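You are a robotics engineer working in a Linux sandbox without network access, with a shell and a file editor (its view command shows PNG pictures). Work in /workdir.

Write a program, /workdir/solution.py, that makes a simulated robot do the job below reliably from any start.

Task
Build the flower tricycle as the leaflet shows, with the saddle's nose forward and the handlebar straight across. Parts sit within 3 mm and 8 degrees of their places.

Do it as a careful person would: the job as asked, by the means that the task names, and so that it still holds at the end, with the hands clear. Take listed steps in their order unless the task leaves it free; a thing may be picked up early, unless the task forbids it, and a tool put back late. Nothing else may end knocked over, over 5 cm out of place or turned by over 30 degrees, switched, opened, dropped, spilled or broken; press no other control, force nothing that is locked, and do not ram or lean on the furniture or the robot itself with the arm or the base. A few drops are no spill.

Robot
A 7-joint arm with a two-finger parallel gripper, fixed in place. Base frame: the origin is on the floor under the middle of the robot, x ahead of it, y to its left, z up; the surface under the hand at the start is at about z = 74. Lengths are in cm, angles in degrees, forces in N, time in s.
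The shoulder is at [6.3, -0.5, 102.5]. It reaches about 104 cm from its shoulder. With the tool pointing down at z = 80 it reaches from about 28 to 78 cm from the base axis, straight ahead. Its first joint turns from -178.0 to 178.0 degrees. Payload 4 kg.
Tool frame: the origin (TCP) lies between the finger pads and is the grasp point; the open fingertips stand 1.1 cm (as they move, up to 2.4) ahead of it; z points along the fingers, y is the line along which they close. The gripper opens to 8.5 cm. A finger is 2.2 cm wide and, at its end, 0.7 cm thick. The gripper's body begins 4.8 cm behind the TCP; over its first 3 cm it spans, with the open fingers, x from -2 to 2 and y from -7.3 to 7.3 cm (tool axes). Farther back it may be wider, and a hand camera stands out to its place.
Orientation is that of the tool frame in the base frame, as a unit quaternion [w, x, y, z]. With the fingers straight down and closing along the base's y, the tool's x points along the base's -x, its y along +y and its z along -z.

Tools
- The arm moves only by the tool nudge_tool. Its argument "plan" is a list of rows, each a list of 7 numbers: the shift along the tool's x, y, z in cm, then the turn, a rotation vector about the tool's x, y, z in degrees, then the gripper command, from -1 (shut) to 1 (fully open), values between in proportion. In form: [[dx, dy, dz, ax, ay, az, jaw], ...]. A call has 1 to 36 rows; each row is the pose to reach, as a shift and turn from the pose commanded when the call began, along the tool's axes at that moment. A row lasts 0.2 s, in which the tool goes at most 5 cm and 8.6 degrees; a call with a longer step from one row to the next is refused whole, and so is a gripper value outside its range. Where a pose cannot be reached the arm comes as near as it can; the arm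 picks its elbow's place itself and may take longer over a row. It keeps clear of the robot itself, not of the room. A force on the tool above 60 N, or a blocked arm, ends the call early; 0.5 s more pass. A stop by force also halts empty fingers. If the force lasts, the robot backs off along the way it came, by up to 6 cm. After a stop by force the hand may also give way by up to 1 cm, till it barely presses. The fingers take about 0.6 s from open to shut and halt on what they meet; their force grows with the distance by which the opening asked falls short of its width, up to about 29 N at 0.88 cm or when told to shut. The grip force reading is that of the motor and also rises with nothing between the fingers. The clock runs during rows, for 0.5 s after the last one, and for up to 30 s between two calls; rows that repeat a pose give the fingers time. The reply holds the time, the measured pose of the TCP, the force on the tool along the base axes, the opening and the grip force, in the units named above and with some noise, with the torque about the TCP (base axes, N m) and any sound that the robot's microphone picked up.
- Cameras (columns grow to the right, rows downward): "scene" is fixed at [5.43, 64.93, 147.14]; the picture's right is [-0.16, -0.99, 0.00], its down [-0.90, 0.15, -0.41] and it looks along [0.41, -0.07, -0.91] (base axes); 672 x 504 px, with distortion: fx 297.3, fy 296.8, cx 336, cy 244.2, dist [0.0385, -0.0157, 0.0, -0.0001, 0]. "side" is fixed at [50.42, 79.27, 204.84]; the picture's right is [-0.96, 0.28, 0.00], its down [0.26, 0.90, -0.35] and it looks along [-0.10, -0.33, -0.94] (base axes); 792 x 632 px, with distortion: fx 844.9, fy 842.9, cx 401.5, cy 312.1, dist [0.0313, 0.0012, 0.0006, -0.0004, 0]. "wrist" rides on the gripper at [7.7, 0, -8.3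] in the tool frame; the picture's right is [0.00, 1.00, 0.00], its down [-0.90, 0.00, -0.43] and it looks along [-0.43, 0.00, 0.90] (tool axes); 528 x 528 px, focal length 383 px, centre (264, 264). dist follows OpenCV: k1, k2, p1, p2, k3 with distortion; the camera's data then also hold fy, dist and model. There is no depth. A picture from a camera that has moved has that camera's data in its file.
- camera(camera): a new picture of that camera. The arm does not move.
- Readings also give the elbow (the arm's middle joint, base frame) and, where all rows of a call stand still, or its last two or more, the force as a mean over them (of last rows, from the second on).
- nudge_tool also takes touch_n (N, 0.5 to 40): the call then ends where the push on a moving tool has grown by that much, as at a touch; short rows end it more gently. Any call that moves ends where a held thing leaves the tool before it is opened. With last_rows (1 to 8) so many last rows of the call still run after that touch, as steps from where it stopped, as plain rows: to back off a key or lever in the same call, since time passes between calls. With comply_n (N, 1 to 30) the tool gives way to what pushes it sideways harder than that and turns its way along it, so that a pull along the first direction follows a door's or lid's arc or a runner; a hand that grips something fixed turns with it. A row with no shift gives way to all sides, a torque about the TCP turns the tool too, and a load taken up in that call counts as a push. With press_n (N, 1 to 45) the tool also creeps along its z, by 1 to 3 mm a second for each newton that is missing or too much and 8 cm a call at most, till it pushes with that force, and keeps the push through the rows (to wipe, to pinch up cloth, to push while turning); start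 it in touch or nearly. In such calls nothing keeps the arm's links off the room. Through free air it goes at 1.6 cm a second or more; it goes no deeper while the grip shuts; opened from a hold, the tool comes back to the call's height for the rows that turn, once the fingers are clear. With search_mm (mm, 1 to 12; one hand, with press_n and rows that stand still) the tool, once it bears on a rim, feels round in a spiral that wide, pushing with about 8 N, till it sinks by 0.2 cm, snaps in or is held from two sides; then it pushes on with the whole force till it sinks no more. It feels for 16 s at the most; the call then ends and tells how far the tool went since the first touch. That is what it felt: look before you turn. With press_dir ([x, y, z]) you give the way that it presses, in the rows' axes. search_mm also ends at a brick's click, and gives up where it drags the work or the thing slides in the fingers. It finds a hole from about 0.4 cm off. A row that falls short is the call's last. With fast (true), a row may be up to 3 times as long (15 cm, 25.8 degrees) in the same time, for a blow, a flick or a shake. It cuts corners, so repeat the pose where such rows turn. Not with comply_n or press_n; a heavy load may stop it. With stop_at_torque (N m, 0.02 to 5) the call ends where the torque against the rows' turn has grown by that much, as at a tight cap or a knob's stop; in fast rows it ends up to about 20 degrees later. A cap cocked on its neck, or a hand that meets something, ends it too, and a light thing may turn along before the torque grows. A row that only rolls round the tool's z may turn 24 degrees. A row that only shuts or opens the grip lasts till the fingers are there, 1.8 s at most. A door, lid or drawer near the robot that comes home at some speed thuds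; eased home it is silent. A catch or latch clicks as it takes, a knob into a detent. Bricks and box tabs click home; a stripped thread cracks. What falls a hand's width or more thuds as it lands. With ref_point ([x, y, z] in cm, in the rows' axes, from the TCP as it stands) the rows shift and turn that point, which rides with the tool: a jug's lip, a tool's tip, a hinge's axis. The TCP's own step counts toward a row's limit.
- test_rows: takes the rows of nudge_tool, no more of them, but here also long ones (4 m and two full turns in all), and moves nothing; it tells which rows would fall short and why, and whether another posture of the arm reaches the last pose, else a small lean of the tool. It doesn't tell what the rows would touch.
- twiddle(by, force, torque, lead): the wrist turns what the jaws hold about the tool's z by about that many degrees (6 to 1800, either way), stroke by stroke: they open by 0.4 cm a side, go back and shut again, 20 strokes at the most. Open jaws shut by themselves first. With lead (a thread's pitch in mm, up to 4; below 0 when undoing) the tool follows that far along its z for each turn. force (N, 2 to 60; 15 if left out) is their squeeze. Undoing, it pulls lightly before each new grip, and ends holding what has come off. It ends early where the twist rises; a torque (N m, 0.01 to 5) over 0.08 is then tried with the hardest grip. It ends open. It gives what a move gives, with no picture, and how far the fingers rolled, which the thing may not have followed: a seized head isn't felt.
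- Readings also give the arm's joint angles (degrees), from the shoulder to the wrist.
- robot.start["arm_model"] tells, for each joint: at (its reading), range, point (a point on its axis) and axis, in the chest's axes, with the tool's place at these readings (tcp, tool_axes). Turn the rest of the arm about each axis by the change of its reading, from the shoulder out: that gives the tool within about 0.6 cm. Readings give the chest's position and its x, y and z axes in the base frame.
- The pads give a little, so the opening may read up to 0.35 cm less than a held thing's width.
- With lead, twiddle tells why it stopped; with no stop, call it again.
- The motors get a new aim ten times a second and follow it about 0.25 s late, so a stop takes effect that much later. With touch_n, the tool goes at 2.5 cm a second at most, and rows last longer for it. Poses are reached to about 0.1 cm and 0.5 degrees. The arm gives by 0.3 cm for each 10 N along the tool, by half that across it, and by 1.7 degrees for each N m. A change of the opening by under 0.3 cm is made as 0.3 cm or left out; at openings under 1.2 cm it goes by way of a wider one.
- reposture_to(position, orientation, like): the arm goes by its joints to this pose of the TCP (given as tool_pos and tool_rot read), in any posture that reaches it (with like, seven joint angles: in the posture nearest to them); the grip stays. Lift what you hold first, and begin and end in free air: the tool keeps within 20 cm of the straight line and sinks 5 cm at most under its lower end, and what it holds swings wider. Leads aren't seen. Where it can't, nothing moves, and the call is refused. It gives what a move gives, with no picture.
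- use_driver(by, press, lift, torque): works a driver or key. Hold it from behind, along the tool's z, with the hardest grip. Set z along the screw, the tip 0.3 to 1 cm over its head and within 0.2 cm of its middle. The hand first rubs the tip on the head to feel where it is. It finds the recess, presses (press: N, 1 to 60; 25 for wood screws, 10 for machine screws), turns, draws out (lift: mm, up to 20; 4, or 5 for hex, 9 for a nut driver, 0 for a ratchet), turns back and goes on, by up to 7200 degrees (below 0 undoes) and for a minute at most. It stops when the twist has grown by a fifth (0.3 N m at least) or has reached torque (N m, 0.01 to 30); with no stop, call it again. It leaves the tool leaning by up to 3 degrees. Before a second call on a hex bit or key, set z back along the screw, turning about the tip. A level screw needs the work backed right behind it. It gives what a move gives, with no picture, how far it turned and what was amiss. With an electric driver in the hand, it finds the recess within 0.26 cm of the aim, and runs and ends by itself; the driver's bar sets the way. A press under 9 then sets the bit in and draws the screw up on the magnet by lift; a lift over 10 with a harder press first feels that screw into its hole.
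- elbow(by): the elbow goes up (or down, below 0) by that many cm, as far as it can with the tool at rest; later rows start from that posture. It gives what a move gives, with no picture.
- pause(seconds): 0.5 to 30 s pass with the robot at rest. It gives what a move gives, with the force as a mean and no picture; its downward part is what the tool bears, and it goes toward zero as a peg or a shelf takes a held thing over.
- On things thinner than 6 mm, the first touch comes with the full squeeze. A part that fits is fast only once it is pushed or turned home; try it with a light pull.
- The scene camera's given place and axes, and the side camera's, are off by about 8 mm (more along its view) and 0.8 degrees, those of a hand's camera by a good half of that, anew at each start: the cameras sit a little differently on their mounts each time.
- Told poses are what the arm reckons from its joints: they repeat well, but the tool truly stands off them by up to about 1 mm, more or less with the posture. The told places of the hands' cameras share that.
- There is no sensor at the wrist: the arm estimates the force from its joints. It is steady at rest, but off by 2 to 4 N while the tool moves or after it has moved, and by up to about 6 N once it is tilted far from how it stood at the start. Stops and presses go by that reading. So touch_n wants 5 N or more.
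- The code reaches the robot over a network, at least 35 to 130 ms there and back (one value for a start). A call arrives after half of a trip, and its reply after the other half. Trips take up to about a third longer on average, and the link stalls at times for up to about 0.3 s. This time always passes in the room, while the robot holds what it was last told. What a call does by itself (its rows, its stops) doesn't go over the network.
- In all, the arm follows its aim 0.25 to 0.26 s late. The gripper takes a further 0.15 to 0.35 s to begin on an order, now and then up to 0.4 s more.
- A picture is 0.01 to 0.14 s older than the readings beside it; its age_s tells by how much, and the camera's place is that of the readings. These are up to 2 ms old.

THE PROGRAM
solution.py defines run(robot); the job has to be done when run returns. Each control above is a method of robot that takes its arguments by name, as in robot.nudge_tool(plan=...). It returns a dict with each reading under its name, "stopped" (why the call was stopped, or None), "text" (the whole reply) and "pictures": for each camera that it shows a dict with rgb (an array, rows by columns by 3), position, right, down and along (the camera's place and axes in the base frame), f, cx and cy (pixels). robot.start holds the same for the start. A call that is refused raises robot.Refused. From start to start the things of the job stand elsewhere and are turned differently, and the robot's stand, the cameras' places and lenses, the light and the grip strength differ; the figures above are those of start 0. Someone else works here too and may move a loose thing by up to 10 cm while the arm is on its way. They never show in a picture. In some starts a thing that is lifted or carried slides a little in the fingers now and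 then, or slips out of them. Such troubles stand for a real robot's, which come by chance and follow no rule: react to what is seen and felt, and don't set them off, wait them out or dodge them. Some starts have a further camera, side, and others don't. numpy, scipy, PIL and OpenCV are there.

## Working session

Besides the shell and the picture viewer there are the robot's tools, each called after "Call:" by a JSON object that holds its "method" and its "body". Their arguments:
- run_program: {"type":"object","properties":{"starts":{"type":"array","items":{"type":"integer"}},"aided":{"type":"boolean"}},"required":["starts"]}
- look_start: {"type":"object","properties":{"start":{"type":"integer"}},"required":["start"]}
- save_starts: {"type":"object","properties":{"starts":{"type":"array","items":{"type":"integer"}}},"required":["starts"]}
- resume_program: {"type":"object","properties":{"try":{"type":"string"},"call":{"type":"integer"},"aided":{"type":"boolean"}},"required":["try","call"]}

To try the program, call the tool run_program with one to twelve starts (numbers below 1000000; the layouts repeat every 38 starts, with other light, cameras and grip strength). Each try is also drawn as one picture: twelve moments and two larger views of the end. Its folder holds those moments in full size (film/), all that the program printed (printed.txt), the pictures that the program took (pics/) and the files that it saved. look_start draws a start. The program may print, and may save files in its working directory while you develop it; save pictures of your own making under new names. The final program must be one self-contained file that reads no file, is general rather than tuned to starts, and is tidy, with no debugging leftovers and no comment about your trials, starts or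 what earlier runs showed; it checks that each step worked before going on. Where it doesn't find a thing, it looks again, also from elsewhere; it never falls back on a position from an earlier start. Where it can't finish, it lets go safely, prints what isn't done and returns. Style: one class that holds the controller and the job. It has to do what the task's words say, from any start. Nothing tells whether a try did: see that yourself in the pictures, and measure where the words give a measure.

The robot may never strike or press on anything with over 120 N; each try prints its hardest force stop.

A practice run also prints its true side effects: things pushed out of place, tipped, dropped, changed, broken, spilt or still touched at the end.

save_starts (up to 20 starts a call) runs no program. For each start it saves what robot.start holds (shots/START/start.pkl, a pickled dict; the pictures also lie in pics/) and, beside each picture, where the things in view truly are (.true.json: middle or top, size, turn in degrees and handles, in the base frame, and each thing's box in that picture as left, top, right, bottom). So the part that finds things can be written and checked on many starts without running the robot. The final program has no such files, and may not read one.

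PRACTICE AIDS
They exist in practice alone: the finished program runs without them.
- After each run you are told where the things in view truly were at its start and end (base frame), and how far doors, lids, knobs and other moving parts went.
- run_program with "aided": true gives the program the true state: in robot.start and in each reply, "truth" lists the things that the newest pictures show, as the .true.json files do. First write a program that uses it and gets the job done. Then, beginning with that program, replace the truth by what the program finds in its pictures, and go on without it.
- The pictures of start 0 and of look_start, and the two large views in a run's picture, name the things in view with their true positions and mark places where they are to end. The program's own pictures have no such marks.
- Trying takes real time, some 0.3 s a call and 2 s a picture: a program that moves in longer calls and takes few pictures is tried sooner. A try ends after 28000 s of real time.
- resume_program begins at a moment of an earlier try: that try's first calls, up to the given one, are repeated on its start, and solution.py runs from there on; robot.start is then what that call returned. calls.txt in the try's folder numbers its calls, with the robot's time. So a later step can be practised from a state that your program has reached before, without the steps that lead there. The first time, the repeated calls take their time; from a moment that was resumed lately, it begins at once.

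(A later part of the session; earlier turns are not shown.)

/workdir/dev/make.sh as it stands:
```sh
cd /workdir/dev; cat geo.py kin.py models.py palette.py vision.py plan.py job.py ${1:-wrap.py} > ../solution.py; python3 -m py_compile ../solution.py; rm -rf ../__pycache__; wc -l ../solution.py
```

View /tmp/v.png

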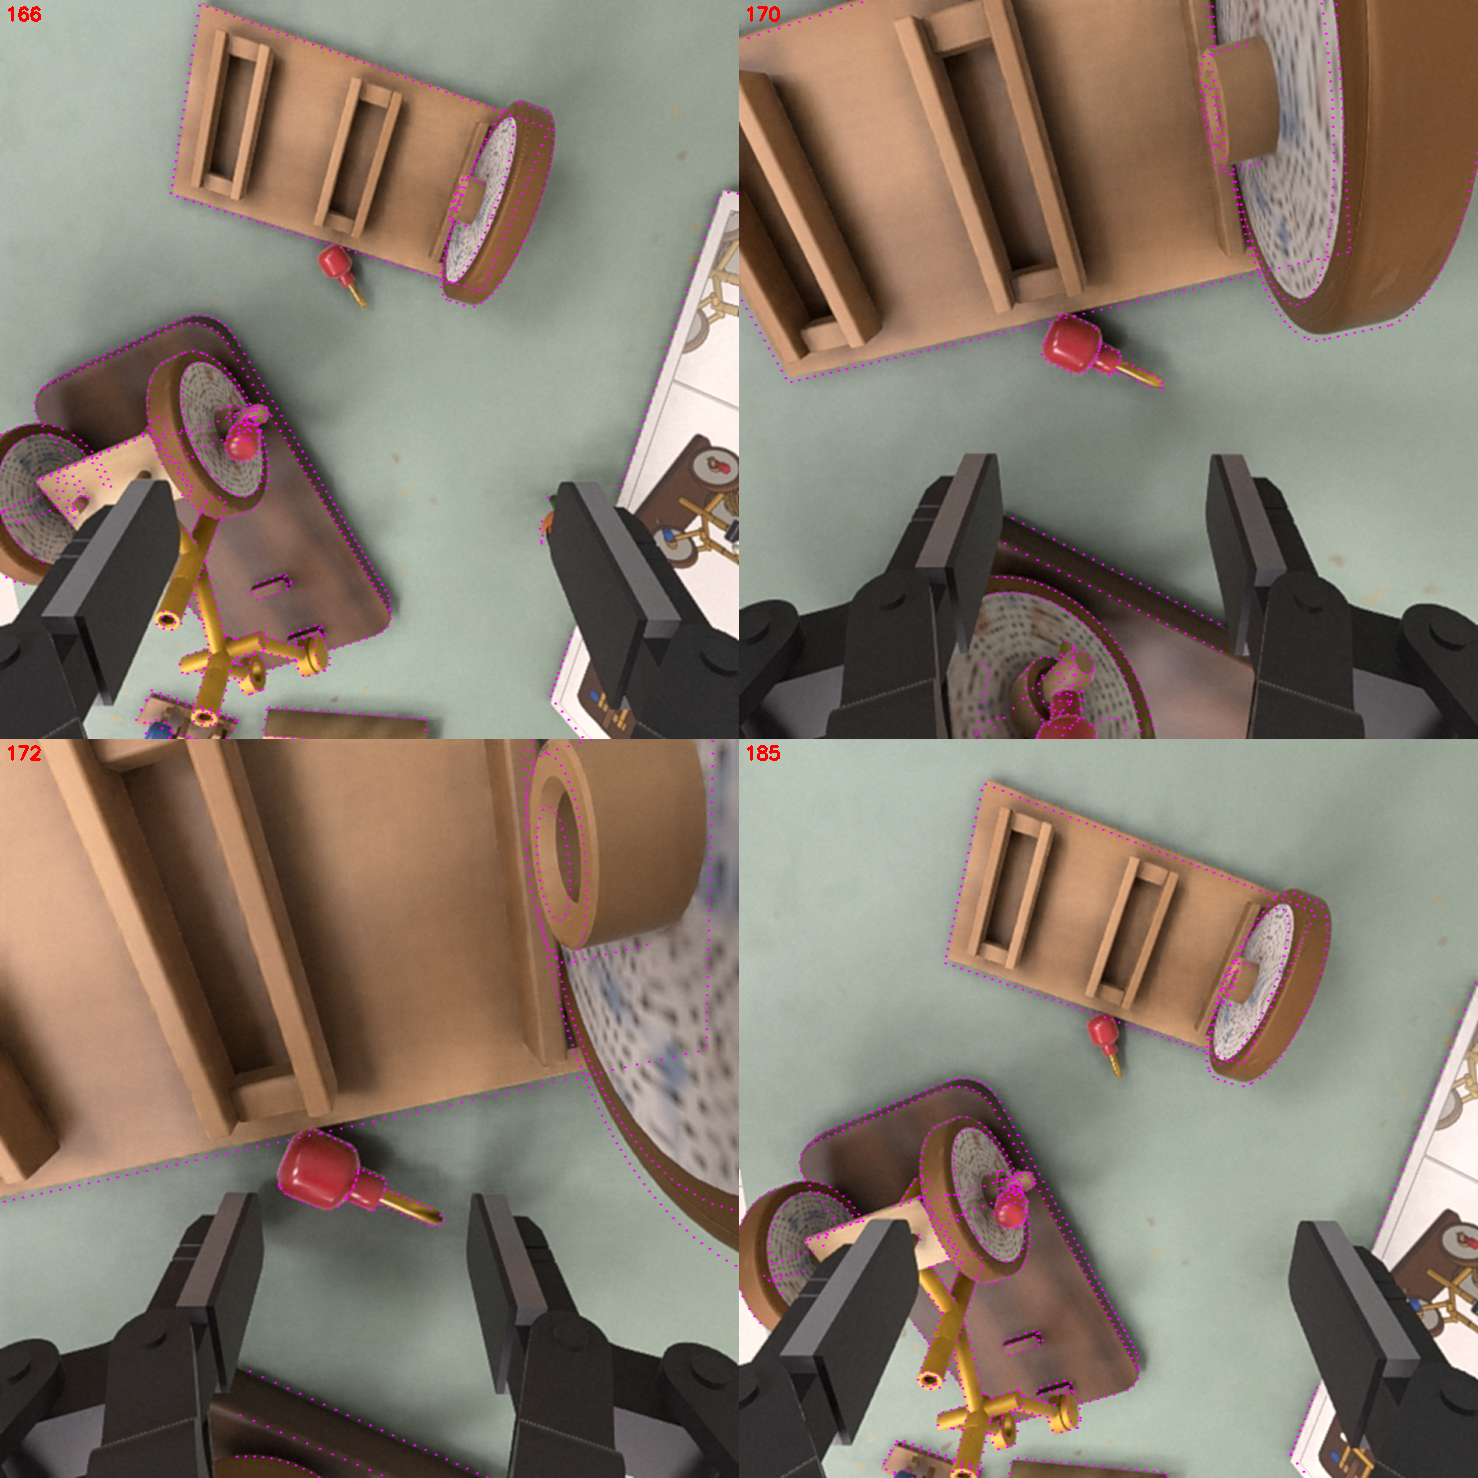

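```bash
cd /workdir; cat dev/resume.py; cat dev/wrap_r.py | head -80; cat dev/wrap.py
```

```text
# python3 dev/resume.py run n : builds solution.py to go on from the last mark <= n
import pickle,sys,base64,os,numpy as np
run,n=sys.argv[1],int(sys.argv[2]); M=[]
with open(f'/workdir/runs/{run}/marks.pk','rb') as f:
    while True:
        try: M.append(pickle.load(f))
        except EOFError: break
st=[m for m in M if m['n']<=n][-1]
s0=pickle.load(open(f"/workdir/shots/{int(run.split('start')[1])%38}/start.pkl",'rb')); p=s0['pictures']['wrist']; p['rgb']=p['rgb'][::8,::8]; s0['pictures']={'wrist':p}
w=open('/workdir/dev/wrap.py').read().replace('RESUME = None',f'RESUME = {base64.b64encode(pickle.dumps(st))!r}\nSTART = {base64.b64encode(pickle.dumps(s0))!r}')
open('/workdir/dev/wrap_r.py','w').write(w); os.system('sh /workdir/dev/make.sh wrap_r.py'); print('resume at call',st['n'])


# ---------------------------------------------------------------- DEV WRAPPER
import pickle, time, traceback, base64
RESUME = b'gASVjB8AAAAAAAB9lCiMAW6US8CMBnRoaW5nc5RdlCh9lCiMBGtpbmSUjAdsZWFmbGV0lIwEcG9zZZSMFm51bXB5Ll9jb3JlLm11bHRpYXJyYXmUjAxfcmVjb25zdHJ1Y3SUk5SMBW51bXB5lIwHbmRhcnJheZSTlEsAhZRDAWKUh5RSlChLAUsESwSGlGgLjAVkdHlwZZSTlIwCZjiUiYiHlFKUKEsDjAE8lE5OTkr/////Sv////9LAHSUYolDgGdVW9lpw6w/ZLDEIPXy7z9Sw5sqqb50P8c28OYv1VJAQIhX8Zny779zNWdH17usPyPv28FTVoY/VPgJQazHK8Bb5P5KNLiFPwXUBrR3OHe/U2UxXGj/7z9da5etkIJSQAAAAAAAAAAAAAAAAAAAAAAAAAAAAAAAAAAAAAAAAPA/lHSUYowEbG9zdJSJdX2UKGgFjAVmcmFtZZRoB2gKaA1LAIWUaA+HlFKUKEsBSwRLBIaUaBeJQ4DqJm++WWHFP2lKdODjjO8/W8kQG8YEY78NWiDedHlGQPogM23ojO+/J9vGLmphxT9z51ir6SdGP3ksAecswR3AB8tbLJ9GUT8CvPdohdNhP8/VcN75/+8/lviW1JOCUkAAAAAAAAAAAAAAAAAAAAAAAAAAAAAAAAAAAAAAAADwP5R0lGJoHIl1fZQoaAWMBWJsb2NrlGgHaApoDUsAhZRoD4eUUpQoSwFLBEsEhpRoF4lDgFZOVrS7lIG/RTKZb7L/77/3KG1RTjpBv09ttqn/7ElAg+s3krL/7z+gjPKO1pSBv/TG6xfI3jg/IvaY5O0LQ8D7vuKlRCo5vyYI7rzQHkG/XZ0kj///7z84fI32H4NSQAAAAAAAAAAAAAAAAAAAAAAAAAAAAAAAAAAAAAAAAPA/lHSUYmgciXV9lChoBYwGaG9sZGVylGgHaApoDUsAhZRoD4eUUpQoSwFLBEsEhpRoF4lDgLRWonT6/++/uhdJ5VXLYb9gPfYDVblIPzC4Z2gfS0BAD4nToTLKYT8KzEWD+v/vv7x9P/lRkEe/2XKVv51VQ8Aojfcsa8ZIP5ly4TWPgke/2W1e3P7/7z8MOE8O14JSQAAAAAAAAAAAAAAAAAAAAAAAAAAAAAAAAAAAAAAAAPA/lHSUYmgciXV9lChoBYwJaGFuZGxlYmFylGgHaApoDUsAhZRoD4eUUpQoSwFLBEsEhpRoF4lDgJQ9HTGjZIK/NNiAAKj/77/a/bgBTJZdP+J+lUEm9UtANIUvZqv/7z9d8sa8fWSCv+4AQzxATyU/kJaZCUZtRsCN/KMM1y4jv8yeNZUdnF0/oPaBjfz/7z+0m1FKtB1TQAAAAAAAAAAAAAAAAAAAAA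AAAAAAAAAAAAAAAAAAAPA/lHSUYmgciXV9lChoBYwFd2hlZWyUaAdoCmgNSwCFlGgPh5RSlChLAUsESwSGlGgXiUOAOGCzCjZwaL89hFBRXvnSv4VCLqmqj+6/tysVGYrDP0B+8FbfVxAnP6tkODezj+4/ntIw72X50r8BXBYr2U0zQI+YwaL2/+8/dFm4MHE+Ub92M8KUielmv5bUeD7RXFhAAAAAAAAAAAAAAAAAAAAAAAAAAAAAAAAAAAAAAAAA8D+UdJRiaByIjApmaXJzdF9ncmlwlGgKaA1LAIWUaA+HlFKUKEsBSwRLBIaUaBeJQ4BG5drI+5ZEv3bmA5b//++/AAAAAAAAAAAAy2H3tzukPwAAAAAAAAAAAAAAAAAAAAAAAAAAAADwPwAAAAAAAAAAduYDlv//779G5drI+5ZEPwAAAAAAAAAAMGvTWa1REUAAAAAAAAAAAAAAAAAAAAAAAAAAAAAAAAAAAAAAAADwP5R0lGKMBGdyaXCUaEiMBXdpZHRolEc/91wo9cKPXHV9lChoBWg+aAdoCmgNSwCFlGgPh5RSlChLAUsESwSGlGgXiUOA206NaHnXoz/CRPste+LEP5GHzAT8i+8/H2T2EZcKQ0AnkfQmdQbNv4vGG55ws+6//02hIDd3xT+ybfjUh+3VP1YquERJJO8/MOI9VC9yzb8/5RcUZ84nv//Lr+GDClRAAAAAAAAAAAAAAAAAAAAAAAAAAAAAAAAAAAAAAAAA8D+UdJRiaByJaEVoCmgNSwCFlGgPh5RSlChLAUsESwSGlGgXiUOAnccpUk8Vwb/rvz6AtrbvvwAAAAAAAAAAYPBkDW1X4D8AAAAAAAAAAAAAAAAAAAAAAAAAAAAA8D8AAAAAAAAAAOq/PoC2tu+/nccpUk8VwT8AAAAAAAAAALBz7F7e1RNAAAAAAAAAAAAAAAAAAAAAAAAAAAAAAAAAAAAAAAAA8D+UdJRiaExoCmgNSwCFlGgPh5RSlChLAUsESwSGlGgXiUOAPk3/VgOYwL/+dZ6Ykrrvv61wcIFkXoG/VO38k1Rk4T8DSAt2l5JiP2voRYifH4K/H5ctfqj/7z/OQStGHDGQvzU60DjZuu+/qMHNqzSXwD+vKUe+M9BrP4YiVc9o4xNAAAAAAAAAAAAAAAAAAAAAAAAAAAAAAAAAAAAAAAAA8D+UdJRiaE1HP/dcKPXCj1x1fZQoaAVoPmgHaApoDUsAhZRoD4eUUpQoSwFLBEsEhpRoF4lDgDQvXuCwE76/WOo0LZrLvj+Pa8faW4vvP9Yf3tVyakhAeg+iTsQj5j8yu0rCNHjmv9XtwZnbhcU/AQTpai5uAUB9/rc2AczmP1m5g/jmdOY/Z0acJUnwR78LHgXOCgtUQAAAAAAAAAAAAAAAAAAAAAAAAAAAAAAAAAAAAAAAAPA/lHSUYmgciWhFaApoDUsAhZRoD4eUUpQoSwFLBEsEhpRoF4lDgPPdZGZSgcG/MjR83Qez7z8AAAAAAAAAALc6KhI2DANAAAAAAAAAAAAAAAAAAAAAAAAAAAAAAPC/AAAAAAAAAAAzNHzdB7Pvv/TdZGZSgcG/AAAAAAAAAAAAW4dG5igHQAAAAAAAAAAAAAAAAAAAAAAAAAAAAAAAAAAAAAAAAPA/lHSUYmhMaApoDUsAhZRoD4eUUpQoSwFLBEsEhpRoF4lDgAgBkbD4YsG/Ggu8wA607z9wtaIZNJxgP6AZjpXD/gJA9hz0Zn8l9T5Mi1n3x8lgP3yVg5j7/++/M7YWrtgSlj8gYIoaE7Tvv6j5J/T1YsG/gqX7UXKNM792+dJ3ghoHQAAAAAAAAAAAAAAAAAAAAAAAAAAAAAAAAAAAAAAAAPA/lHSUYmhNRz/3XCj1wo9cdX2UKGgFjARyYWNrlGgHaApoDUsAhZRoD4eUUpQoSwFLBEsEhpRoF4lDgMFA0krfmtO/bDGcgy127r+lWPbX/L9Av5GD9UuR6kJAvQFAEh127j/WWGiP3ZrTv/jWNS5yGHA/rzhaJoOTNUBItCDrGe1vv5VlU83Wf0c/0ifOiO//7z/GcCDT74JSQAAAAAAAAAAAAAAAAAAAAAAAAAAAAAAAAAAAAAAAAPA/lHSUYmgciXV9lChoBYwEYXhsZZRoB2gKaA1LAIWUaA+HlFKUKEsBSwRLBIaUaBeJQ4Bs67v0lx8pP+iisk+iHMU/gNUY0c2P77/kPxIrlms8QP5gM31VRQG/HJUY282P7z/0cqNIohzFPxP0M3mVpj3Apa/Y9f//7z8LnkFzPWStPn9qfEjRfSk/YdVrCQMJU0AAAAAAAAAAAAAAAAAAAAAAAAAAAAAAAAAAAAAAAADwP5R0lGJoHIl1fZQoaAWMBHJlc3SUaAdoCmgNSwCFlGgPh5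RSlChLAUsESwSGlGgXiUOAXu/y4iyQ77+sgoLtuxPFv8VLZAg5zzc/8qAs4kV+PUATo3e6thPFP1KCY1IrkO+/SuCh76cHVr8ZsPMyut09wFmG4A5Q/0I/CVnUg8G/VL/al0D3/f/vPzK4NrDvglJAAAAAAAAAAAAAAAAAAAAAAAAAAAAAAAAAAAAAAAAA8D+UdJRiaByJdX2UKGgFjARyb3NllGgHaApoDUsAhZRoD4eUUpQoSwFLBEsEhpRoF4lDgLBTcYgp8e8/KeMBHkTNrr8A955JwV4hPxxNUEcwZz9ApMY8EETNrj/L8CWNKfHvPz6D9cU41fA+pLd1xfLtR8Ahjg4rG3chv2nOLiuU4uC+fGc3+///7z9L192OigJTQAAAAAAAAAAAAAAAAAAAAAAAAAAAAAAAAAAAAAAAAPA/lHSUYmgciXV9lChoBWiNaAdoCmgNSwCFlGgPh5RSlChLAUsESwSGlGgXiUOAOf7oeXrk7z+G8vKacPe0v14aay2yDji/Gl7jb6WEUEB5eX0qbfe0v6oD/Vd65O+/fDxnP5XGQT+ZsfAlAwVEwKyP4HRl4zq/svTFVxi7QL/AY9WM///vv58l79NkHFNAAAAAAAAAAAAAAAAAAAAAAAAAAAAAAAAAAAAAAAAA8D+UdJRiaByJdX2UKGgFjANwaW6UaAdoCmgNSwCFlGgPh5RSlChLAUsESwSGlGgXiUOAx1Bdf2Ve7r/+zMQ5RSzUvwxRz8gDX1w/Ji0yhIp7SUA+CCtvgiPUP7gxHmxXTu6/vgCTz65NsD9/k2zmmvIEQEsilyNO4JK/lSAXDEM5rz9DJX2wW+/vPwFw5UosLlRAAAAAAAAAAAAAAAAAAAAAAAAAAAAAAAAAAAAAAAAA8D+UdJRiaByJaEVoCmgNSwCFlGgPh5RSlChLAUsESwSGlGgXiUOAjXb423q267/5GLbx///fv7ROeCGEPS4/BxSj7TTDzb/8///////fv6tMWOh6tus/AAAAAAAAAACA5R1T3fsrvNEN1YFZMCq/qE54IYQ9Hr/9GLbx///vv7TS4FAjnwpAAAAAAAAAAAAAAAAAAAAAAAAAAAAAAAAAAAAAAAAA8D+UdJRiaExoCmgNSwCFlGgPh5RSlChLAUsESwSGlGgXiUOAcHhlD5a36782qO46SvbfvwlHB/TzYpM/PYBufIT6y79FsBlARvXfv6VH4UZBues/oY8CwSXQgD8+kJxxP82SP/dzkmF8/pS/G9+y030xY7+06eBxQf7vv51iGxxcywpAAAAAAAAAAAAAAAAAAAAAAAAAAAAAAAAAAAAAAAAA8D+UdJRiaE1HP/lHrhR64Uh1fZQoaAVonGgHaApoDUsAhZRoD4eUUpQoSwFLBEsEhpRoF4lDgFuL5Rewu+I/TDgMavjw6b8skLW5zgOGP+/6pYp3+kFA27cTJkTd6T/bbNiJIqTiPzXw2k08+bW/CkqCjgX0wL+XdaYDzTWwP9WMkUrzLK4/bOFssUrh7z8s1S8tNSpUQAAAAAAAAAAAAAAAAAAAAAAAAAAAAAAAAAAAAAAAAPA/lHSUYmgciWhFaApoDUsAhZRoD4eUUpQoSwFLBEsEhpRoF4lDgINT2pzOb+a/hFPanM5v5j9uIo/p8pTAPyjs6bbwHOi/zTt/Zp6g5j/MO39mnqDmPwAAAAAAAAAAyMs2vV4Xe7zmkVynQ3O3v+eRXKdDc7c/fjegSfi677+fVecFRHYKQAAAAAAAAAAAAAAAAAAAAAAAAAAAAAAAAAAAAAAAAPA/lHSUYmhMaApoDUsAhZRoD4eUUpQoSwFLBEsEhpRoF4lDgNbJaeipbea/AQ/5jcJo5j8YOJYaXVfBPy8ntYXMEei/sQHwjPyb5j8krlyKNKXmP6c/9o/qE2a/RVABFMtkgz8hPVWo3Qa5v2Evn0BlBbg/v4S2InG077/Ldd/nF4AKQAAAAAAAAAAAAAAAAAAAAAAAAAAAAAAAAAAAAAAAAPA/lHSUYmhNRz/5R64UeuFIdX2UKGgFjAZzYWRkbGWUaAdoCmgNSwCFlGgPh5RSlChLAUsESwSGlGgXiUOAW/WnZxQ2ML8kX3reB5Xgv0+D++dSXuu/fBrHnhLXO0C3j3Y3d/EXv0OTZvpSXus/AXl02weV4L/uRmOCft43wDTZVe3//+8/qTkaFLA/Cr8filyRefcwvxRLbuSCAFNAAAAAAAAAAAAAAAAAAAAAAAAAAAAAAAAAAAAAAAAA8D+UdJRiaByJdWWMBGhlbGSUTowFc2xvdHOUXZQoSwdLBksNSw5OTk5OTk5OTmWMBXRydXRolF2UKH2UKIwEbmFtZZSMDnRyaWN5Y2xlIGZyYW1llIwGY2VudHJllF2UKEdARoAAAAAAAE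fAHZmZmZmZmkdAVCAAAAAAAGWMBHNpemWUXZQoR0A8AAAAAAAAR0AxMzMzMzMzR0AqAAAAAAAAZYwDeWF3lEfAVAAAAAAAAIwEdGlsdJRLAIwKZm9vdF90b3BfepRdlChHQFKAAAAAAABHQFXAAAAAAABldX2UKGjQjBJjb2lsZWQgcGFwZXIgd2hlZWyUaNJdlChHQD/mZmZmZmZHQDNmZmZmZmZHQFPGZmZmZmZlaNRdlChHQCIAAAAAAABHQCIAAAAAAABHQAmZmZmZmZplaNZHwFIAAAAAAABo10taaNhdlChHQFKZmZmZmZpHQFTzMzMzMzNldX2UKGjQjBJjb2lsZWQgcGFwZXIgd2hlZWyUaNJdlChHQEMMzMzMzM1HP9mZmZmZmZpHQFQGZmZmZmZlaNRdlChHQCIAAAAAAABHQCIAAAAAAABHQAmZmZmZmZplaNZHQFkAAAAAAABo10taaNhdlChHQFKszMzMzM1HQFVZmZmZmZpldX2UKGjQjBJjb2lsZWQgcGFwZXIgd2hlZWyUaNJdlChHQEhzMzMzMzNHQAGZmZmZmZpHQFQGZmZmZmZlaNRdlChHQCIAAAAAAABHQCIAAAAAAABHQAmZmZmZmZplaNZHQFkAAAAAAABo10taaNhdlChHQFJszMzMzM1HQFWZmZmZmZpldX2UKGjQjAxyZWQgbGluY2hwaW6UaNJdlChHQEIAAAAAAABHv7mZmZmZmZpHQFQ5mZmZmZplaNRdlChHP/mZmZmZmZpHP/mZmZmZmZpHQBAAAAAAAABlaNZHwEWAAAAAAABo10sHaNhdlChHQFOzMzMzMzNHQFTAAAAAAABldX2UKGjQjBFvcmFuZ2UgcGFwZXIgcm9zZZRo0l2UKEdAUIzMzMzMzUfARAAAAAAAAEdAUwzMzMzMzWVo1F2UKEdADMzMzMzMzUdADMzMzMzMzUdAEZmZmZmZmmVo1kdAYSAAAAAAAGjXS7Ro2F2UKEdAUoAAAAAAAEdAU6AAAAAAAGV1fZQoaNCMDHJlZCBsaW5jaHBpbpRo0l2UKEdASXMzMzMzM0dABZmZmZmZmkdAVDmZmZmZmmVo1F2UKEc/+ZmZmZmZmkc/+ZmZmZmZmkdAEAAAAAAAAGVo1kdAUgAAAAAAAGjXSwZo2F2UKEdAU7MzMzMzM0dAVMAAAAAAAGV1fZQoaNCMEW9yYW5nZSBwYXBlciByb3NllGjSXZQoR0A/szMzMzMzR8BH5mZmZmZmR0BTDMzMzMzNZWjUXZQoR0AMzMzMzMzNR0AMzMzMzMzNR0ARmZmZmZmaZWjWR8BNAAAAAAAAaNdLAGjYXZQoR0BSgAAAAAAAR0BTmZmZmZmaZXV9lCho0IwMYmxhY2sgc2FkZGxllGjSXZQoR0A8GZmZmZmaR8A35mZmZmZmR0BTBmZmZmZmZWjUXZQoR0AQzMzMzMzNR0AIzMzMzMzNR0AOZmZmZmZmZWjWR0BCgAAAAAAAaNdLWmjYXZQoR0BSgAAAAAAAR0BTjMzMzMzNZXV9lCho0IwOZ29sZCBoYW5kbGViYXKUaNJdlChHQEwMzMzMzM1HwEZzMzMzMzNHQFNgAAAAAABlaNRdlChHP/ZmZmZmZmZHQCGZmZmZmZpHQBhmZmZmZmZlaNZHwFZAAAAAAABo10sAaNhdlChHQFKZmZmZmZpHQFQgAAAAAABldX2UKGjQjBBibHVlLWhlYWRlZCBheGxllGjSXZQoR0A+GZmZmZmaR8A+AAAAAAAAR0BTBmZmZmZmZWjUXZQoR0AAAAAAAAAAR0AAAAAAAAAAR0AcZmZmZmZmZWjWR8BYwAAAAAAAaNdLWmjYXZQoR0BSxmZmZmZmR0BTRmZmZmZmZXV9lCho0IwTd292ZW4gZmxvd2VyIGhvbGRlcpRo0l2UKEdAQFmZmZmZmkfAQ1mZmZmZmkdAUuzMzMzMzWVo1F2UKEdAEGZmZmZmZkdAHmZmZmZmZkdACzMzMzMzM2Vo1kdAZoAAAAAAAGjXSwBo2F2UKEdAUoAAAAAAAEdAU1mZmZmZmmV1fZQoaNCMC3doZWVsIHN0YW5klGjSXZQoR0BDAAAAAAAAR0A1gAAAAAAAR0BSwAAAAAAAZWjUXZQoR0AiAAAAAAAAR0AyAAAAAAAAR0AAAAAAAAAAZWjWR8BSAAAAAAAAaNdLAGjYXZQoR0BSgAAAAAAAR0BTAAAAAAAAZXVljANhcm2UjAV0eXBlc5SMD1NpbXBsZU5hbWVzcGFjZZSTlClSlH2UKIwIc2hvdWxkZXKUaApoDUsAhZRoD4eUUpQoSwFLA4WUaBeJQxj2KFyPwvUXQMe6uI0G8Ja/H4XrUbieWUCUdJRijAV1cHBlcpRoCIwGc2NhbGFylJOUaBSMAm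Y4lImIh5RSlChLA2gYTk5OSv////9K/////0sAdJRiQwjaraLwcwlFQJSGlFKUjARmb3JllGolAQAAaigBAABDCFzSxpycbz9AlIaUUpSMBGhhbmSUaiUBAABqKAEAAEMIfP23ujPzPkCUhpRSlIwGbGltaXRzlGgKaA1LAIWUaA+HlFKUKEsBSwdLAoaUaBeJQ3AAAAAAAOBlwAAAAAAA4GVAAAAAAACAX8AAAAAAAIBfQAAAAAAA4GXAAAAAAADgZUAAAAAAAAAAQAAAAAAAIGJAAAAAAADgZcAAAAAAAOBlQAAAAAAAQF3AAAAAAABAXUAAAAAAAOBlwAAAAAAA4GVAlHSUYnVijAR0b29slGgKaA1LAIWUaA+HlFKUKEsBSwRLBIaUaBeJQ4Ce0jDvZfnSP4VCLqmqj+6/djPClInpZj89CtejcL0/QJlAXA2zj+6/ntIw72X50r9QLqRZ2Ms7P9ejcD0KVzNAUC6kWdjLOz92M8KUielmv+sB0pv3/++/UrgehetxWUAAAAAAAAAAAAAAAAAAAAAAAAAAAAAAAAAAAAAAAADwP5R0lGKMBmpvaW50c5RoCmgNSwCFlGgPh5RSlChLAUsHhZRoF4lDODMzMzMzc0NAAAAAAAAAEEBmZmZmZmYCQJqZmZmZ+VpAmpmZmZmZub+amZmZmflQQDMzMzMzU1vAlHSUYmhNRz/fXCj1wo9cjAdzcXVlZXpllEcAAAAAAAAAAIwDYWltlGo/AQAAjAdvcGVuaW5nlEc/3XCj1wo9cIwFbW91bnSUaApoDUsAhZRoD4eUUpQoSwFLBEsEhpRoF4lDgGUuhYWVbj+/kqfuHsDp7L/JaHgDz2zbv83MzMzMzB5ACfu3wP//7z96fAbjA0c6v119bRfA8TG/AAAAAAAAAABI/EBW5s8TP8wfPlrPbNu/kc3/TMDp7D+amZmZmZkgwAAAAAAAAAAAAAAAAAAAAAAAAAAAAAAAAAAAAAAAAPA/lHSUYowOY2FtZXJhX29mZnNldHOUXZQoaApoDUsAhZRoD4eUUpQoSwFLA4WUaBeJQxgAlYed23/CP8Cgg/g7IsA/AJDyYm8SpT+UdJRiaApoDUsAhZRoD4eUUpQoSwFLA4WUaBeJQxgAdPs7Ev69PwDF0iai070/ADgSnKyWrT+UdJRiaApoDUsAhZRoD4eUUpQoSwFLA4WUaBeJQxgAYRMJ51TDPwByzeLAbbk/AADeO51NrT+UdJRiaApoDUsAhZRoD4eUUpQoSwFLA4WUaBeJQxgA8PUPPyjEP4D8P+VjhcE/AFC0rj1moz+UdJRiaApoDUsAhZRoD4eUUpQoSwFLA4WUaBeJQxiAKVGZkJPDPwC59UwL58A/ADgw5WaCoT+UdJRiZYwKY29ycmVjdGlvbpRoCmgNSwCFlGgPh5RSlChLAUsESwSGlGgXiUOAR0U9HtD/7z++gis/y3Jwv0wpBzfPQnY/cVZNqz0c2j84GaKmy4FwP9Yd9L/n/+8/yIwPvPd+Zb/TfIJ0hLrWP8Bkpb+xN3a/xIBWXMasZT9378nO2f/vP2WoxXtmUtE/AAAAAAAAAAAAAAAAAAAAAAAAAAAAAAAAAAAAAAAA8D+UdJRijAV0YWJsZZRqJQEAAGooAQAAQwgAxcECjIJSQJSGlFKUjA10YWJsZV9vdXRsaW5llGgKaA1LAIWUaA+HlFKUKEsBSx9LAUsCh5RoFIwCZjSUiYiHlFKUKEsDaBhOTk5K/////0r/////SwB0lGKJQ/hCB7tC/V44wj6BukJp4chBi3u6QqiH0UFDfrlC1xguQkSouELyn1dCHvmvQhZ9c0JRLK1C79xzQnWppEKhE3RCw56MQs1jdEK+tXlC8YF0Qgd3Z0KQdnRCwMLWQSDvckLXE8NBZMJyQsuFs0F6eWlCFSmzQT3iZEK98rJBS6teQkvvskGCN+xBF/myQRLGr0F/EbNBpnKCQUZHs0Fd8F9BWpG7QXo8ecI59rxBZLKFwh3wx0FSTYvCz4vJQflxi8KrO+NBpJ6LwgaDJUIMwYvCkvCQQl2gi8ISX6BCA42Lwom3o0JaaovCxRWnQj2dicLM7LhC5SNTwpR0lGKMCnRhYmxlX3RvbmWUaApoDUsAhZRoD4eUUpQoSwFLA4WUaoYBAACJQwzgGI+9AKrpvbZdqECUdJRijAdzcHVybmVklF2UdS4='
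START = b'gASV/zsAAAAAAAB9lCiMB3N0b3BwZWSUTowEdGV4dJRYYQEAAHQ6IDAuMAp0b29sX3BvczogWzQ1LjUyLCAtNi42MiwgMTA5LjM5XQp0b29sX3JvdDogWzAuMCwgMC4wMDEsIDEuMCwgMC4wXQp3cmlzdF9mb3JjZTogWzAuMCwgMC4wLCAwLjBdCmZ0X3RvcnF1ZTogWzAuMCwgMC4wLCAwLjBdCndpZHRoOiA4LjUxCmdyYXNwX2ZvcmNlOiAwLjEKam9pbnQgYW5nbGVzOiBbOC43LCAxMi4yLCAyMy41LCA4NC42LCAtNC45LCA4NC4yLCAtMTY1LjFdCmVsYm93OiBbMTUuMSwgMC44MiwgMTQzLjYxXQpjaGVzdCBwb3NpdGlvbjogWy0wLjAxLCAtMC4wMiwgMTAyLjQ4XQpjaGVzdCBheGVzOiBbWzEuMCwgLTAuMDAwNCwgMC4wXSwgWzAuMDAwNCwgMS4wLCAwLjBdLCBbMC4wLCAwLjAsIDEuMF1dlIwBdJRHAAAAAAAAAACMCHRvb2xfcG9zlF2UKEdARsKPXCj1w0fAGnrhR64Ue0dAW1j1wo9cKWWMCHRvb2xfcm90lF2UKEcAAAAAAAAAAEc/UGJN0vGp/Ec/8AAAAAAAAEcAAAAAAAAAAGWMC3dyaXN0X2ZvcmNllF2UKEcAAAAAAAAAAEcAAAAAAAAAAEcAAAAAAAAAAGWMCWZ0X3RvcnF1ZZRdlChHAAAAAAAAAABHAAAAAAAAAABHAAAAAAAAAABljAV3aWR0aJRHQCEFHrhR64WMC2dyYXNwX2ZvcmNllEc/uZmZmZmZmowMam9pbnQgYW5nbGVzlF2UKEdAIWZmZmZmZkdAKGZmZmZmZkdAN4AAAAAAAEdAVSZmZmZmZkfAE5mZmZmZmkdAVQzMzMzMzUfAZKMzMzMzM2WMBWVsYm93lF2UKEdALjMzMzMzM0c/6j1wo9cKPUdAYfOFHrhR7GWMDmNoZXN0IHBvc2l0aW9ulF2UKEe/hHrhR64Ue0e/lHrhR64Ue0dAWZ64UeuFH2WMCmNoZXN0IGF4ZXOUXZQoXZQoRz/wAAAAAAAAR786NuLrHEMtRwAAAAAAAAAAZV2UKEc/Ojbi6xxDLUc/8AAAAAAAAEcAAAAAAAAAAGVdlChHAAAAAAAAAABHAAAAAAAAAABHP/AAAAAAAABlZYwIcGljdHVyZXOUfZSMBXdyaXN0lH2UKIwIcG9zaXRpb26UjBZudW1weS5fY29yZS5tdWx0aWFycmF5lIwMX3JlY29uc3RydWN0lJOUjAVudW1weZSMB25kYXJyYXmUk5RLAIWUQwFilIeUUpQoSwFLA4WUaCKMBWR0eXBllJOUjAJmOJSJiIeUUpQoSwOMATyUTk5OSv////9K/////0sAdJRiiUMYXI/C9Sj8QkDsUbgehesZwK5H4XoUbl1AlHSUYowFcmlnaHSUaCFoJEsAhZRoJoeUUpQoSwFLA4WUaC6JQxh7FK5H4XpkPwAAAAAAAPA/LUMc6+I2Gr+UdJRijARkb3dulGghaCRLAIWUaCaHlFKUKEsBSwOFlGguiUMYtvP91Hjp7D8vbqMBvAVivwaBlUOLbNs/lHSUYowFYWxvbmeUaCFoJEsAhZRoJoeUUpQoSwFLA4WUaC6JQxgGgZVDi2zbPy9uowG8BVK/tvP91Hjp7L+UdJRijAFmlEdAd+szMzMzM4wCY3iUR0BwgAAAAAAAjAJjeZRHQHCAAAAAAACMBWFnZV9zlEc/tocrAgxJuowDcmdilGghaCRLAIWUaCaHlFKUKEsBS0JLQksDh5RoK4wCdTGUiYiHlFKUKEsDjAF8lE5OTkr/////Sv////9LAHSUYolCDDMAAIVmT3BTQHxfRpluUm54a4uUhJ6qm56pm56ql56qmqKvnLCuj6ewnae4obC8qa68prHAq7S+q7C+pbbDrbbFrrbFrLfFrrfGr77Ks8DNtMHPtsTRur/NtMvYvsjYusnQtsjWvMnVusjTuM3audDZws7cwcnXu9HcxNLcwNDexc7YvtHewszZus/cvcvZvM3auc7bvtHevtXhwtXgv9bgwdLdv87cvM/YvNPev9XixKi0n4uVimFSPumqedOaa/K4g86VZ9OddmhDKKB5VoVjRY9mRnmBcZCYjJ2nlqSwn6KvmqSxn6e0oaezn6Wznqm0oKq3o6+5pq+8o629pbTBqbS+qbfDrLvIr7nHr8LMtMDNtL/Ls8XRt8LRtcfVucfUt8nVusnUuNjZt8vZu9Hav8zbus3cvNHcwtLcv9LexNTfxNbfw8vWudHbwM/bvs3VutXhxM7cvs/avc3avc/dvtPdwNHavM3auc/Zu83Vt83ZucvYuJijlY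aRiV9XR7+OZmtMLnZVM3ZSNGtJJ3NLLZVpP4thQIBZOH2FdJKaip+smqGpk6ewnaawn6e3oa26qK69pq68pK27pLG+qLDBp7TBq7fDq7G/p7bFrrvIr7jIrL/Mr8HMtcHOscTQts3Wv8jUvNDRq8zXu9Hbvs/bwNLewc/YvNLbwNLdwM3bvtPfws/dvtLbv9Lewc7avM/bu9Hcv9LewszXvNPfwtLev9Hbvs7bu8zWuNPevdDcvdPewMvVtsfSs8HKsJSgkIGMgmRkVH9hQnBPM2hOMm1MK3BPKX5ZOVE2InxRMYhgQH6Ec5mfiqa2oKi0n6eslqi1n6y7pa64o7C9prXDqrC/prS/p7bCq7nGrLfDqrjErr/Ms73Irr/LssPNs8XQt8fSt8fSuszWvc3Yvs7XvNLav87bv9Hev9LdwNPgwNPcwdLewNHgwtLdwNbfw9DewM7bv9HcwNTewtLgwdHdvs/Yu9DavdHcwM/bvM/Yu9Hcv83au8/dvszXt8vWuaq1oJShkYaViXqHfWJkW3pZQHZYO2RNNGZIJo9mPmhwZ1VdVFVdVGBXSIeJdJagjaSwnqu3oKe1nbPBqq26pLG/prG9prDBprK+qbfFrLXDqrXFqbrHrbzHrr3Kr8HMsr7Ksb/Jr8bRt8jOscfApM3ZvtDcvdTgwtvZuNjhw9HcwdXfw9ThwdXjwtPhwtPdwdPfwtDZvtHbwM/ZvtDewNLgwNHfwdDcvs/cwNPdwc7avNPcvdDbvs/cvNLfvs/ZvKq3o56un5Wll5CglISPhXyFe1lhWYJdP3RTNp9xR6V1R6JvQouYho6XhoeSfZGahpqlkZ6olaq3nq26o6u4o6+6pLC9prXBqLG8pbbDqrXEq7bEqrnFq< truncated 15385 characters >pCPLmxrejj3+bg2VpHMdLIvmNVSk45LYpuPlQ9MVc/M1I6L009LNfOyNTQyLq2sKmopaqrpq2sp6urpbOxrK+uq5GQjFBIRU5FQUZBPEZBPUpHRUtFQ0hAP0ZDPj09OURAPG5pYlhQSqKJd6CHc5yHdZWBb8W7s7Wejo2Des7Hwu3m4vfu6vHt5amahfDp4bSegp2RetC3koyCe8SxqPDp5fHs6PDt6ezo4+/q5fDo4vDp4KmYebWgfNXPx867oqqbiuri3+rj37iyq+Lb2OPe2eTZ0JN4VOXf23NgTIJhN5t6Rlk/HamDRtXQydTNxrOtptnUzK+uqq+uq7Kxrq6wq7Ozr7S0sEZBPE1GQElFP1xUT0pGQUhBPkhBPkpHQEg/PUlFQURBPV1XUDUyKtzSyLCce7OceI57a8G6sLOHgq2jnu/n4vDo4+/o4e3o4+7m5LikhfDo5cO7s9bEqLCjkZt3derk4u3l4vDo5+/q5e7l4ezo4fbt5JmQiYB0YatVU7Sii+rl4u3n5uTe28C6tejh2uXf2+He2eDc1Y54V6aWhdjRxNzV0WtbQY53VtXOw9LLxc/JwtPKxK6uqK+vq7CzrquuqrWzsLi3tEVCPEdDPkdBP0pEQEtHQFlWUEdFP0Q/PEhDQJR0lGJ1c4wJYXJtX21vZGVslH2UKIwCYXSUXZQoR0AhTMzMzMzNR0AoYUeuFHrhR0A3ij1wo9cKR0BVJwo9cKPXR8ATcKPXCj1xR0BVDXCj1wo9R8BkpHrhR64UZYwFcmFuZ2WUXZQoXZQoR8Bl4AAAAAAAR0Bl4AAAAAAAZV2UKEfAX4AAAAAAAEdAX4AAAAAAAGVdlChHwGXgAAAAAABHQGXgAAAAAABlXZQoR0AAAAAAAAAAR0BiIAAAAAAAZV2UKEfAZeAAAAAAAEdAZeAAAAAAAGVdlChHwF1AAAAAAABHQF1AAAAAAABlXZQoR8Bl4AAAAAAAR0Bl4AAAAAAAZWWMBXBvaW50lF2UKF2UKEdAGAAAAAAAAEcAAAAAAAAAAEfAKa4UeuFHrmVdlChHQBhR64UeuFJHv+D1wo9cKPZHAAAAAAAAAABlXZQoR0AlI9cKPXCkR7/fXCj1wo9cR0A0j1wo9cKPZV2UKEdALj1wo9cKPUc/6UeuFHrhSEdARIj1wo9cKWVdlChHQEGo9cKPXClHwA9wo9cKPXFHQEN1wo9cKPZlXZQoR0BGwAAAAAAAR8AaeuFHrhR7R0BC7MzMzMzNZV2UKEdARsFHrhR64UfAGmZmZmZmZkdANRmZmZmZmmVljARheGlzlF2UKF2UKEcAAAAAAAAAAEcAAAAAAAAAAEc/8AAAAAAAAGVdlChHv8NDlYEGJN1HP++inHeaa1FHAAAAAAAAAABlXZQoR7/KufVZs9B9R7+gSBbwBo25R7/vR64UeuFIZV2UKEc/z752yLQ5WEc/7uIZZSvTw0e/tZs9B8hLXmVdl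ChHv+7Dye7L+xZHP9BgqmTC+DhHP7nUlRgqmTFlXZQoRz/Qdfb9If8uRz/u7L+xW1c/RwAAAAAAAAAAZV2UKEc/Gjbi6xxDLUcAAAAAAAAAAEc/8AAAAAAAAGVljAZzbGlkZXOUXZQoiYmJiYmJiWWMA3RjcJRdlChHQEbBR64UeuFHwBpmZmZmZmZHQBuZmZmZmZpljAl0b29sX2F4ZXOUXZQoXZQoR7/wAAAAAAAARz9G8AaNuLrHRz8aNuLrHEMtZV2UKEc/RvAGjbi6x0c/8AAAAAAAAEcAAAAAAAAAAGVdlChHvxo24uscQy1HAAAAAAAAAABHv/AAAAAAAABlZXV1Lg=='
NAMES = {'tricycle frame':'frame','coiled paper wheel':'wheel','red linchpin':'pin','orange paper rose':'rose','black saddle':'saddle','gold handlebar':'handlebar','blue-headed axle':'axle','woven flower holder':'holder','axle rest':'rest','wheel stand':'rack','leaflet':'leaflet','pin block':'block'}
LOG = open('log.txt', 'w'); STATES = []
PLAIN = ('t','tool_pos','tool_rot','wrist_force','mean force','ft_torque','width','grasp_force','joint angles','elbow',"joints allow a turn about the tool's z of",'chest position','chest axes')
class Spy:
    def __init__(s, robot): s.r, s.start, s.Refused, s.n, s.t, s.truth, s.last, s.aim = robot, robot.start, robot.Refused, 0, 0, [], robot.start, None
    def __getattr__(s, name):
        def call(**k):
            try: r = getattr(s.r, name)(**k)
            except s.Refused as e: log('REFUSED', name, str(e)[:200]); raise
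            s.n += 1; s.t = r.get('t', s.t)
            if name == 'camera': s.truth = r.get('truth', [])
            else:
                s.last = r
                o = {a: np.round(b, 1).tolist() for a, b in k.items() if a not in ('plan', 'position', 'orientation', 'like')}
                e = '' if s.aim is None or name != 'nudge_tool' else 'e' + str(np.round(r['tool_pos'] - s.aim[:3, 3], 2).tolist()).replace(' ', '')
                log('', name[:3], len(k.get('plan', [])), o or '', str(np.round(r['tool_pos'], 2).tolist()).replace(' ', ''), e, 'F' + str(r['wrist_force']).replace(' ', ''), 'w', r['width'], r['grasp_force'], np.round(r['joint angles']).astype(int) if name[:3] == 'rep' else '', *[l.replace('the force on the tool changed by as much as was asked', 'TOUCH').split('; the commanded')[0] for l in r['text'].split('\n') if l.split(':')[0] not in PLAIN])
            return r
        return call
SPY = None
def log(*a):
    LOG.write(f'{SPY.n} {SPY.t:.0f} ' + ' '.join(map(str, a)) + '\n'); LOG.flush()
def f2(a): return str(np.round(a, 2).tolist()).replace(' ', '')
def err(thing, T=None):
    T = thing.pose if T is None else T; c = apply(T, thing.body.middle); L = [t for t in SPY.truth if NAMES.get(t['name']) == thing.kind]
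    if not L: return ''
    t = min(L, key=lambda t: np.linalg.norm(c - t['centre'])); return f"err {f2(c - t['centre'])} tilt {angle(T[:3, 2], Z):.0f}/{t['tilt']}"
def tilt_of(T): return round(angle(T[:3, 2], -Z) * (1 if T[2, 0] >= -0.01 else -1))
class Dev(TricycleBuilder):
    def state(s):
        return dict(n=SPY.n, things=[{k: v for k, v in vars(t).items() if k != 'body'} for t in s.things], held=next((i for i, t in enumerate(s.things) if t is s.held), None),
                    slots=[next((i for i, t in enumerate(s.things) if t is sl.part), None) for sl in s.slots], truth=SPY.truth,
                    **{k: v for k, v in vars(s).items() if k not in ('robot', 'kit', 'steps', 'slots', 'parking', 'things', 'held', 'stand')})
    def snapshot(s):
        p, w = super().snapshot(); st = s.state(); st['picture'] = {k: v for k, v in p.items() if k != 'rgb'}; st['png'] = cv2.imencode('.png', p['rgb'])[1]
        with open('states.pk', 'ab') as f: pickle.dump(st, f)
        log('PICTURE'); return p, w
    def move(s, *stops, **k):
        SPY.aim = stops[-1]; return super().move(*stops, **k)
    def locate(s, thing, views, *a):
        old = thing.pose; super().locate(thing, views, *a); log('locate', thing.kind, len(views), 'moved', f2(difference(thing.body, thing.pose, old)), err(thing))
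    def locate_mounted(s, slot, views):
        r = super().locate_mounted(slot, views); p = slot.part; seat = s.nearest_seat(slot, p.pose)
        log('MOUNTED', slot.name, len(views), r, f2(np.r_[s.frame.pose[:3, :3].T @ (p.pose - seat)[:3, 3], gap(p.pose, seat)[1]]), err(p)); return r
    def measure_grip(s, views):
        p = s.held; old = p.grip; super().measure_grip(views); log('grip', p.kind, f2(difference(p.body, p.grip, old)), err(p, views[-1].tool @ p.grip))
    def advance(s, *a):
        with open('marks.pk', 'ab') as f: pickle.dump(s.state(), f)
        return super().advance(*a)
    def choose(s, slot):
        t = time.process_time(); p = super().choose(slot)
        if p is None: log('PLAN NONE'); return p
        log('PLAN', slot.name, 'to', p.target.slot.name if p.target.slot else 'table', 'cost %.1f' % p.cost, 'w', p.width, tilt_of(p.lying @ p.grasp), tilt_of(p.goal @ p.grasp), 'cpu %.0f' % (time.process_time() - t)); return p
    def survey(s):
        if RESUME:
            st = pickle.loads(base64.b64decode(RESUME)); SPY.n = st['n']
            for k, v in st.items():
                if k not in ('n', 'things', 'held', 'slots', 'truth'): setattr(s, k, v)
            s.things = [SimpleNamespace(body=s.kit[t['kind']], **t) for t in st['things']]
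            s.held = None if st['held'] is None else s.things[st['held']]
            for sl, i in zip(s.slots, st['slots']): sl.part = None if i is None else s.things[i]
            return
        super().survey(); log('SURVEY table %.2f' % s.table, f2(s.correction[:3, 3]), *[f'{t.kind}:' + ('LOST' if t.lost else str(np.round(apply(t.pose, t.body.middle), 1)) + '%.0f' % angle(t.pose[:3, 2], Z)) for t in s.things])
_print = print
def print(*a): log('PRINT', *a); _print(SPY.n, *a)
def run(robot):
    global SPY
    SPY = Spy(robot); np.set_printoptions(suppress=True, linewidth=200)
    if RESUME: SPY.start = pickle.loads(base64.b64decode(START))
    try: Dev(SPY).build()
    except Exception: log(traceback.format_exc()); _print(traceback.format_exc()[-500:])
    log('END cpu %.0f' % time.process_time())


# ---------------------------------------------------------------- DEV WRAPPER
import pickle, time, traceback, base64
RESUME = None
DROPS = 0
LIMIT = 9999
NAMES = {'tricycle frame':'frame','coiled paper wheel':'wheel','red linchpin':'pin','orange paper rose':'rose','black saddle':'saddle','gold handlebar':'handlebar','blue-headed axle':'axle','woven flower holder':'holder','axle rest':'rest','wheel stand':'rack','leaflet':'leaflet','pin block':'block'}
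LOG = open('log.txt', 'w'); STATES = []
PLAIN = ('t','tool_pos','tool_rot','wrist_force','mean force','ft_torque','width','grasp_force','joint angles','elbow',"joints allow a turn about the tool's z of",'chest position','chest axes')
class Spy:
    drop = None
    def __init__(s, robot): s.r, s.start, s.Refused, s.n, s.t, s.truth, s.last, s.aim = robot, robot.start, robot.Refused, 0, 0, [], robot.start, None
    def __getattr__(s, name):
        def call(**k):
            if s.drop is not None and name == 'nudge_tool':
                P = k['plan']; i = max(0, min(s.drop, len(P) - 3)); s.drop = None
                r = s.r.nudge_tool(plan=P[:i] + [[*p[:6], min(1, p[6] + 0.6)] for p in P[i:i + 4]]); s.n += 1; log('DROP', f2(r['tool_pos']))
                r = dict(s.r.nudge_tool(plan=[[0] * 6 + [P[0][6]]] * 3)); s.n += 1; r['stopped'] = 'drop'; return r
            try: r = getattr(s.r, name)(**k)
            except s.Refused as e: log('REFUSED', name, str(e)[:200]); raise
            s.n += 1; s.t = r.get('t', s.t)
            if s.n > LIMIT: raise KeyError("limit")
            if name == 'elbow': log('ELBOW', round(k['by'], 1), np.round(s.last['elbow']), '->', np.round(r['elbow']))
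            if name == 'camera': s.truth = r.get('truth', []) if k['camera'] == 'wrist' else s.truth
            else:
                s.last = r
                o = {a: np.round(b, 1).tolist() for a, b in k.items() if a not in ('plan', 'position', 'orientation', 'like')}
                e = '' if s.aim is None or name != 'nudge_tool' else 'e' + str(np.round(r['tool_pos'] - s.aim[:3, 3], 2).tolist()).replace(' ', '')
                log('', name[:3], len(k.get('plan', [])), o or '', str(np.round(r['tool_pos'], 2).tolist()).replace(' ', ''), e, 'F' + str(r['wrist_force']).replace(' ', ''), 'w', r['width'], r['grasp_force'], np.round(r['joint angles']).astype(int) if name[:3] == 'rep' else '', *[l.replace('the force on the tool changed by as much as was asked', 'TOUCH').split('; the commanded')[0] for l in r['text'].split('\n') if l.split(':')[0] not in PLAIN])
            return r
        return call
SPY = None
def log(*a):
    LOG.write(f'{SPY.n} {SPY.t:.0f} ' + ' '.join(map(str, a)) + '\n'); LOG.flush()
def f2(a): return str(np.round(a, 2).tolist()).replace(' ', '')
def err(thing, T=None):
    T = thing.pose if T is None else T; c = apply(T, thing.body.middle); L = [t for t in SPY.truth if NAMES.get(t['name']) == thing.kind]
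    if not L: return ''
    t = min(L, key=lambda t: np.linalg.norm(c - t['centre'])); return f"err {f2(c - t['centre'])} tilt {angle(T[:3, 2], Z):.0f}/{t['tilt']}"
def tilt_of(T): return round(angle(T[:3, 2], -Z) * (1 if T[2, 0] >= -0.01 else -1))
class Dev(TricycleBuilder):
    def state(s):
        return dict(n=SPY.n, things=[{k: v for k, v in vars(t).items() if k not in ('body', 'found_in')} for t in s.things], held=next((i for i, t in enumerate(s.things) if t is s.held), None),
                    slots=[next((i for i, t in enumerate(s.things) if t is sl.part), None) for sl in s.slots], truth=SPY.truth,
                    **{k: v for k, v in vars(s).items() if k not in ('robot', 'kit', 'steps', 'slots', 'parking', 'things', 'held', 'stand', 'tried')})
    def snapshot(s):
        p, w = super().snapshot(); st = s.state(); st['picture'] = {k: v for k, v in p.items() if k != 'rgb'}; st['png'] = cv2.imencode('.png', p['rgb'])[1]
        with open('states.pk', 'ab') as f: pickle.dump(st, f)
        log('PICTURE'); return p, w
    def move(s, *stops, **k):
        SPY.aim = stops[-1]; return super().move(*stops, **k)
    def locate(s, thing, views, *a):
        old = thing.pose; super().locate(thing, views, *a); log('locate', thing.kind, len(views), 'moved', f2(difference(thing.body, thing.pose, old)), err(thing))
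    def locate_mounted(s, slot, views):
        r = super().locate_mounted(slot, views); p = slot.part; seat = s.nearest_seat(slot, p.pose)
        log('MOUNTED', slot.name, len(views), r, f2(np.r_[s.frame.pose[:3, :3].T @ (p.pose - seat)[:3, 3], gap(p.pose, seat)[1]]), err(p)); return r
    def measure_grip(s, views):
        p = s.held; old = p.grip; super().measure_grip(views); log('grip', p.kind, f2(difference(p.body, p.grip, old)), err(p, views[-1].tool @ p.grip))
    def examine(s, part):
        t = time.process_time(); super().examine(part); log('EXAMINED', part.kind, 'LOST' if part.lost else f2(part.pose[:3, 3]) + ' ' + err(part), 'settled', s.settled(part.body, part.pose) is not None, 'cpu %.0f' % (time.process_time() - t))
    def glance(s):
        L = [t for t in s.things if t.lost]; r = super().glance()
        log('glance' if r else 'GLANCE MOVED ' + ' '.join(t.kind for t in s.things if t.lost and not any(t is l for l in L))); return r
    def shove(s, part):
        log('SHOVE', part.kind); super().shove(part)
    def low_way(s, *a):
        t = time.process_time(); p = super().low_way(*a)
        log('LOW', None if p is None else ' '.join('%.0f' % (s.load_at(T)[:, 2].min() - s.table) for T in p), 'cpu %.1f' % (time.process_time() - t))
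        if p and DROPS and not getattr(s.held, 'dropped', 0):
            s.held.dropped = 1; rnd = np.random.default_rng(int(1000 * abs(SPY.start['tool_pos'][0])) + SPY.n)
            if rnd.random() < DROPS * (1.5 if s.held.kind == 'wheel' else 0.6): SPY.drop = int(rnd.uniform(0, 1.3) * len(p))
        return p
    def come_to(s, stops):
        if s.held: log('HIGH')
        super().come_to(stops)
    def advance(s, *a):
        with open('marks.pk', 'ab') as f: pickle.dump(s.state(), f)
        return super().advance(*a)
    def choose(s, slot):
        t = time.process_time(); p = super().choose(slot)
        if p is None: log('PLAN NONE'); return p
        log('PLAN', slot.name, 'to', p.target.slot.name if p.target.slot else 'table', 'cost %.1f' % p.cost, 'w', p.width, tilt_of(p.lying @ p.grasp), tilt_of(p.goal @ p.grasp), 'cpu %.0f' % (time.process_time() - t)); return p
    def survey(s):
        if RESUME:
            st = pickle.loads(base64.b64decode(RESUME)); SPY.n = st['n']
            for k, v in st.items():
                if k not in ('n', 'things', 'held', 'slots', 'truth'): setattr(s, k, v)
            s.things = [SimpleNamespace(body=s.kit[t['kind']], **{'doubtful': t['lost'], 'found_in': None, 'surprises': 0, **t}) for t in st['things']]
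            s.held = None if st['held'] is None else s.things[st['held']]
            for sl, i in zip(s.slots, st['slots']): sl.part, sl.checked = None if i is None else s.things[i], True
            return
        super().survey(); log('SURVEY table %.2f' % s.table, f2(s.correction[:3, 3]), *[f'{t.kind}:' + ('LOST' if t.lost else str(np.round(apply(t.pose, t.body.middle), 1)) + '%.0f' % angle(t.pose[:3, 2], Z)) for t in s.things])
_print = print
def print(*a): log('PRINT', *a); _print(SPY.n, *a)
def run(robot):
    global SPY
    SPY = Spy(robot); np.set_printoptions(suppress=True, linewidth=200)
    if RESUME: SPY.start = pickle.loads(base64.b64decode(START))
    try: Dev(SPY).build()
    except Exception: log(traceback.format_exc()); _print(traceback.format_exc()[-500:])
    log('END cpu %.0f' % time.process_time())
```

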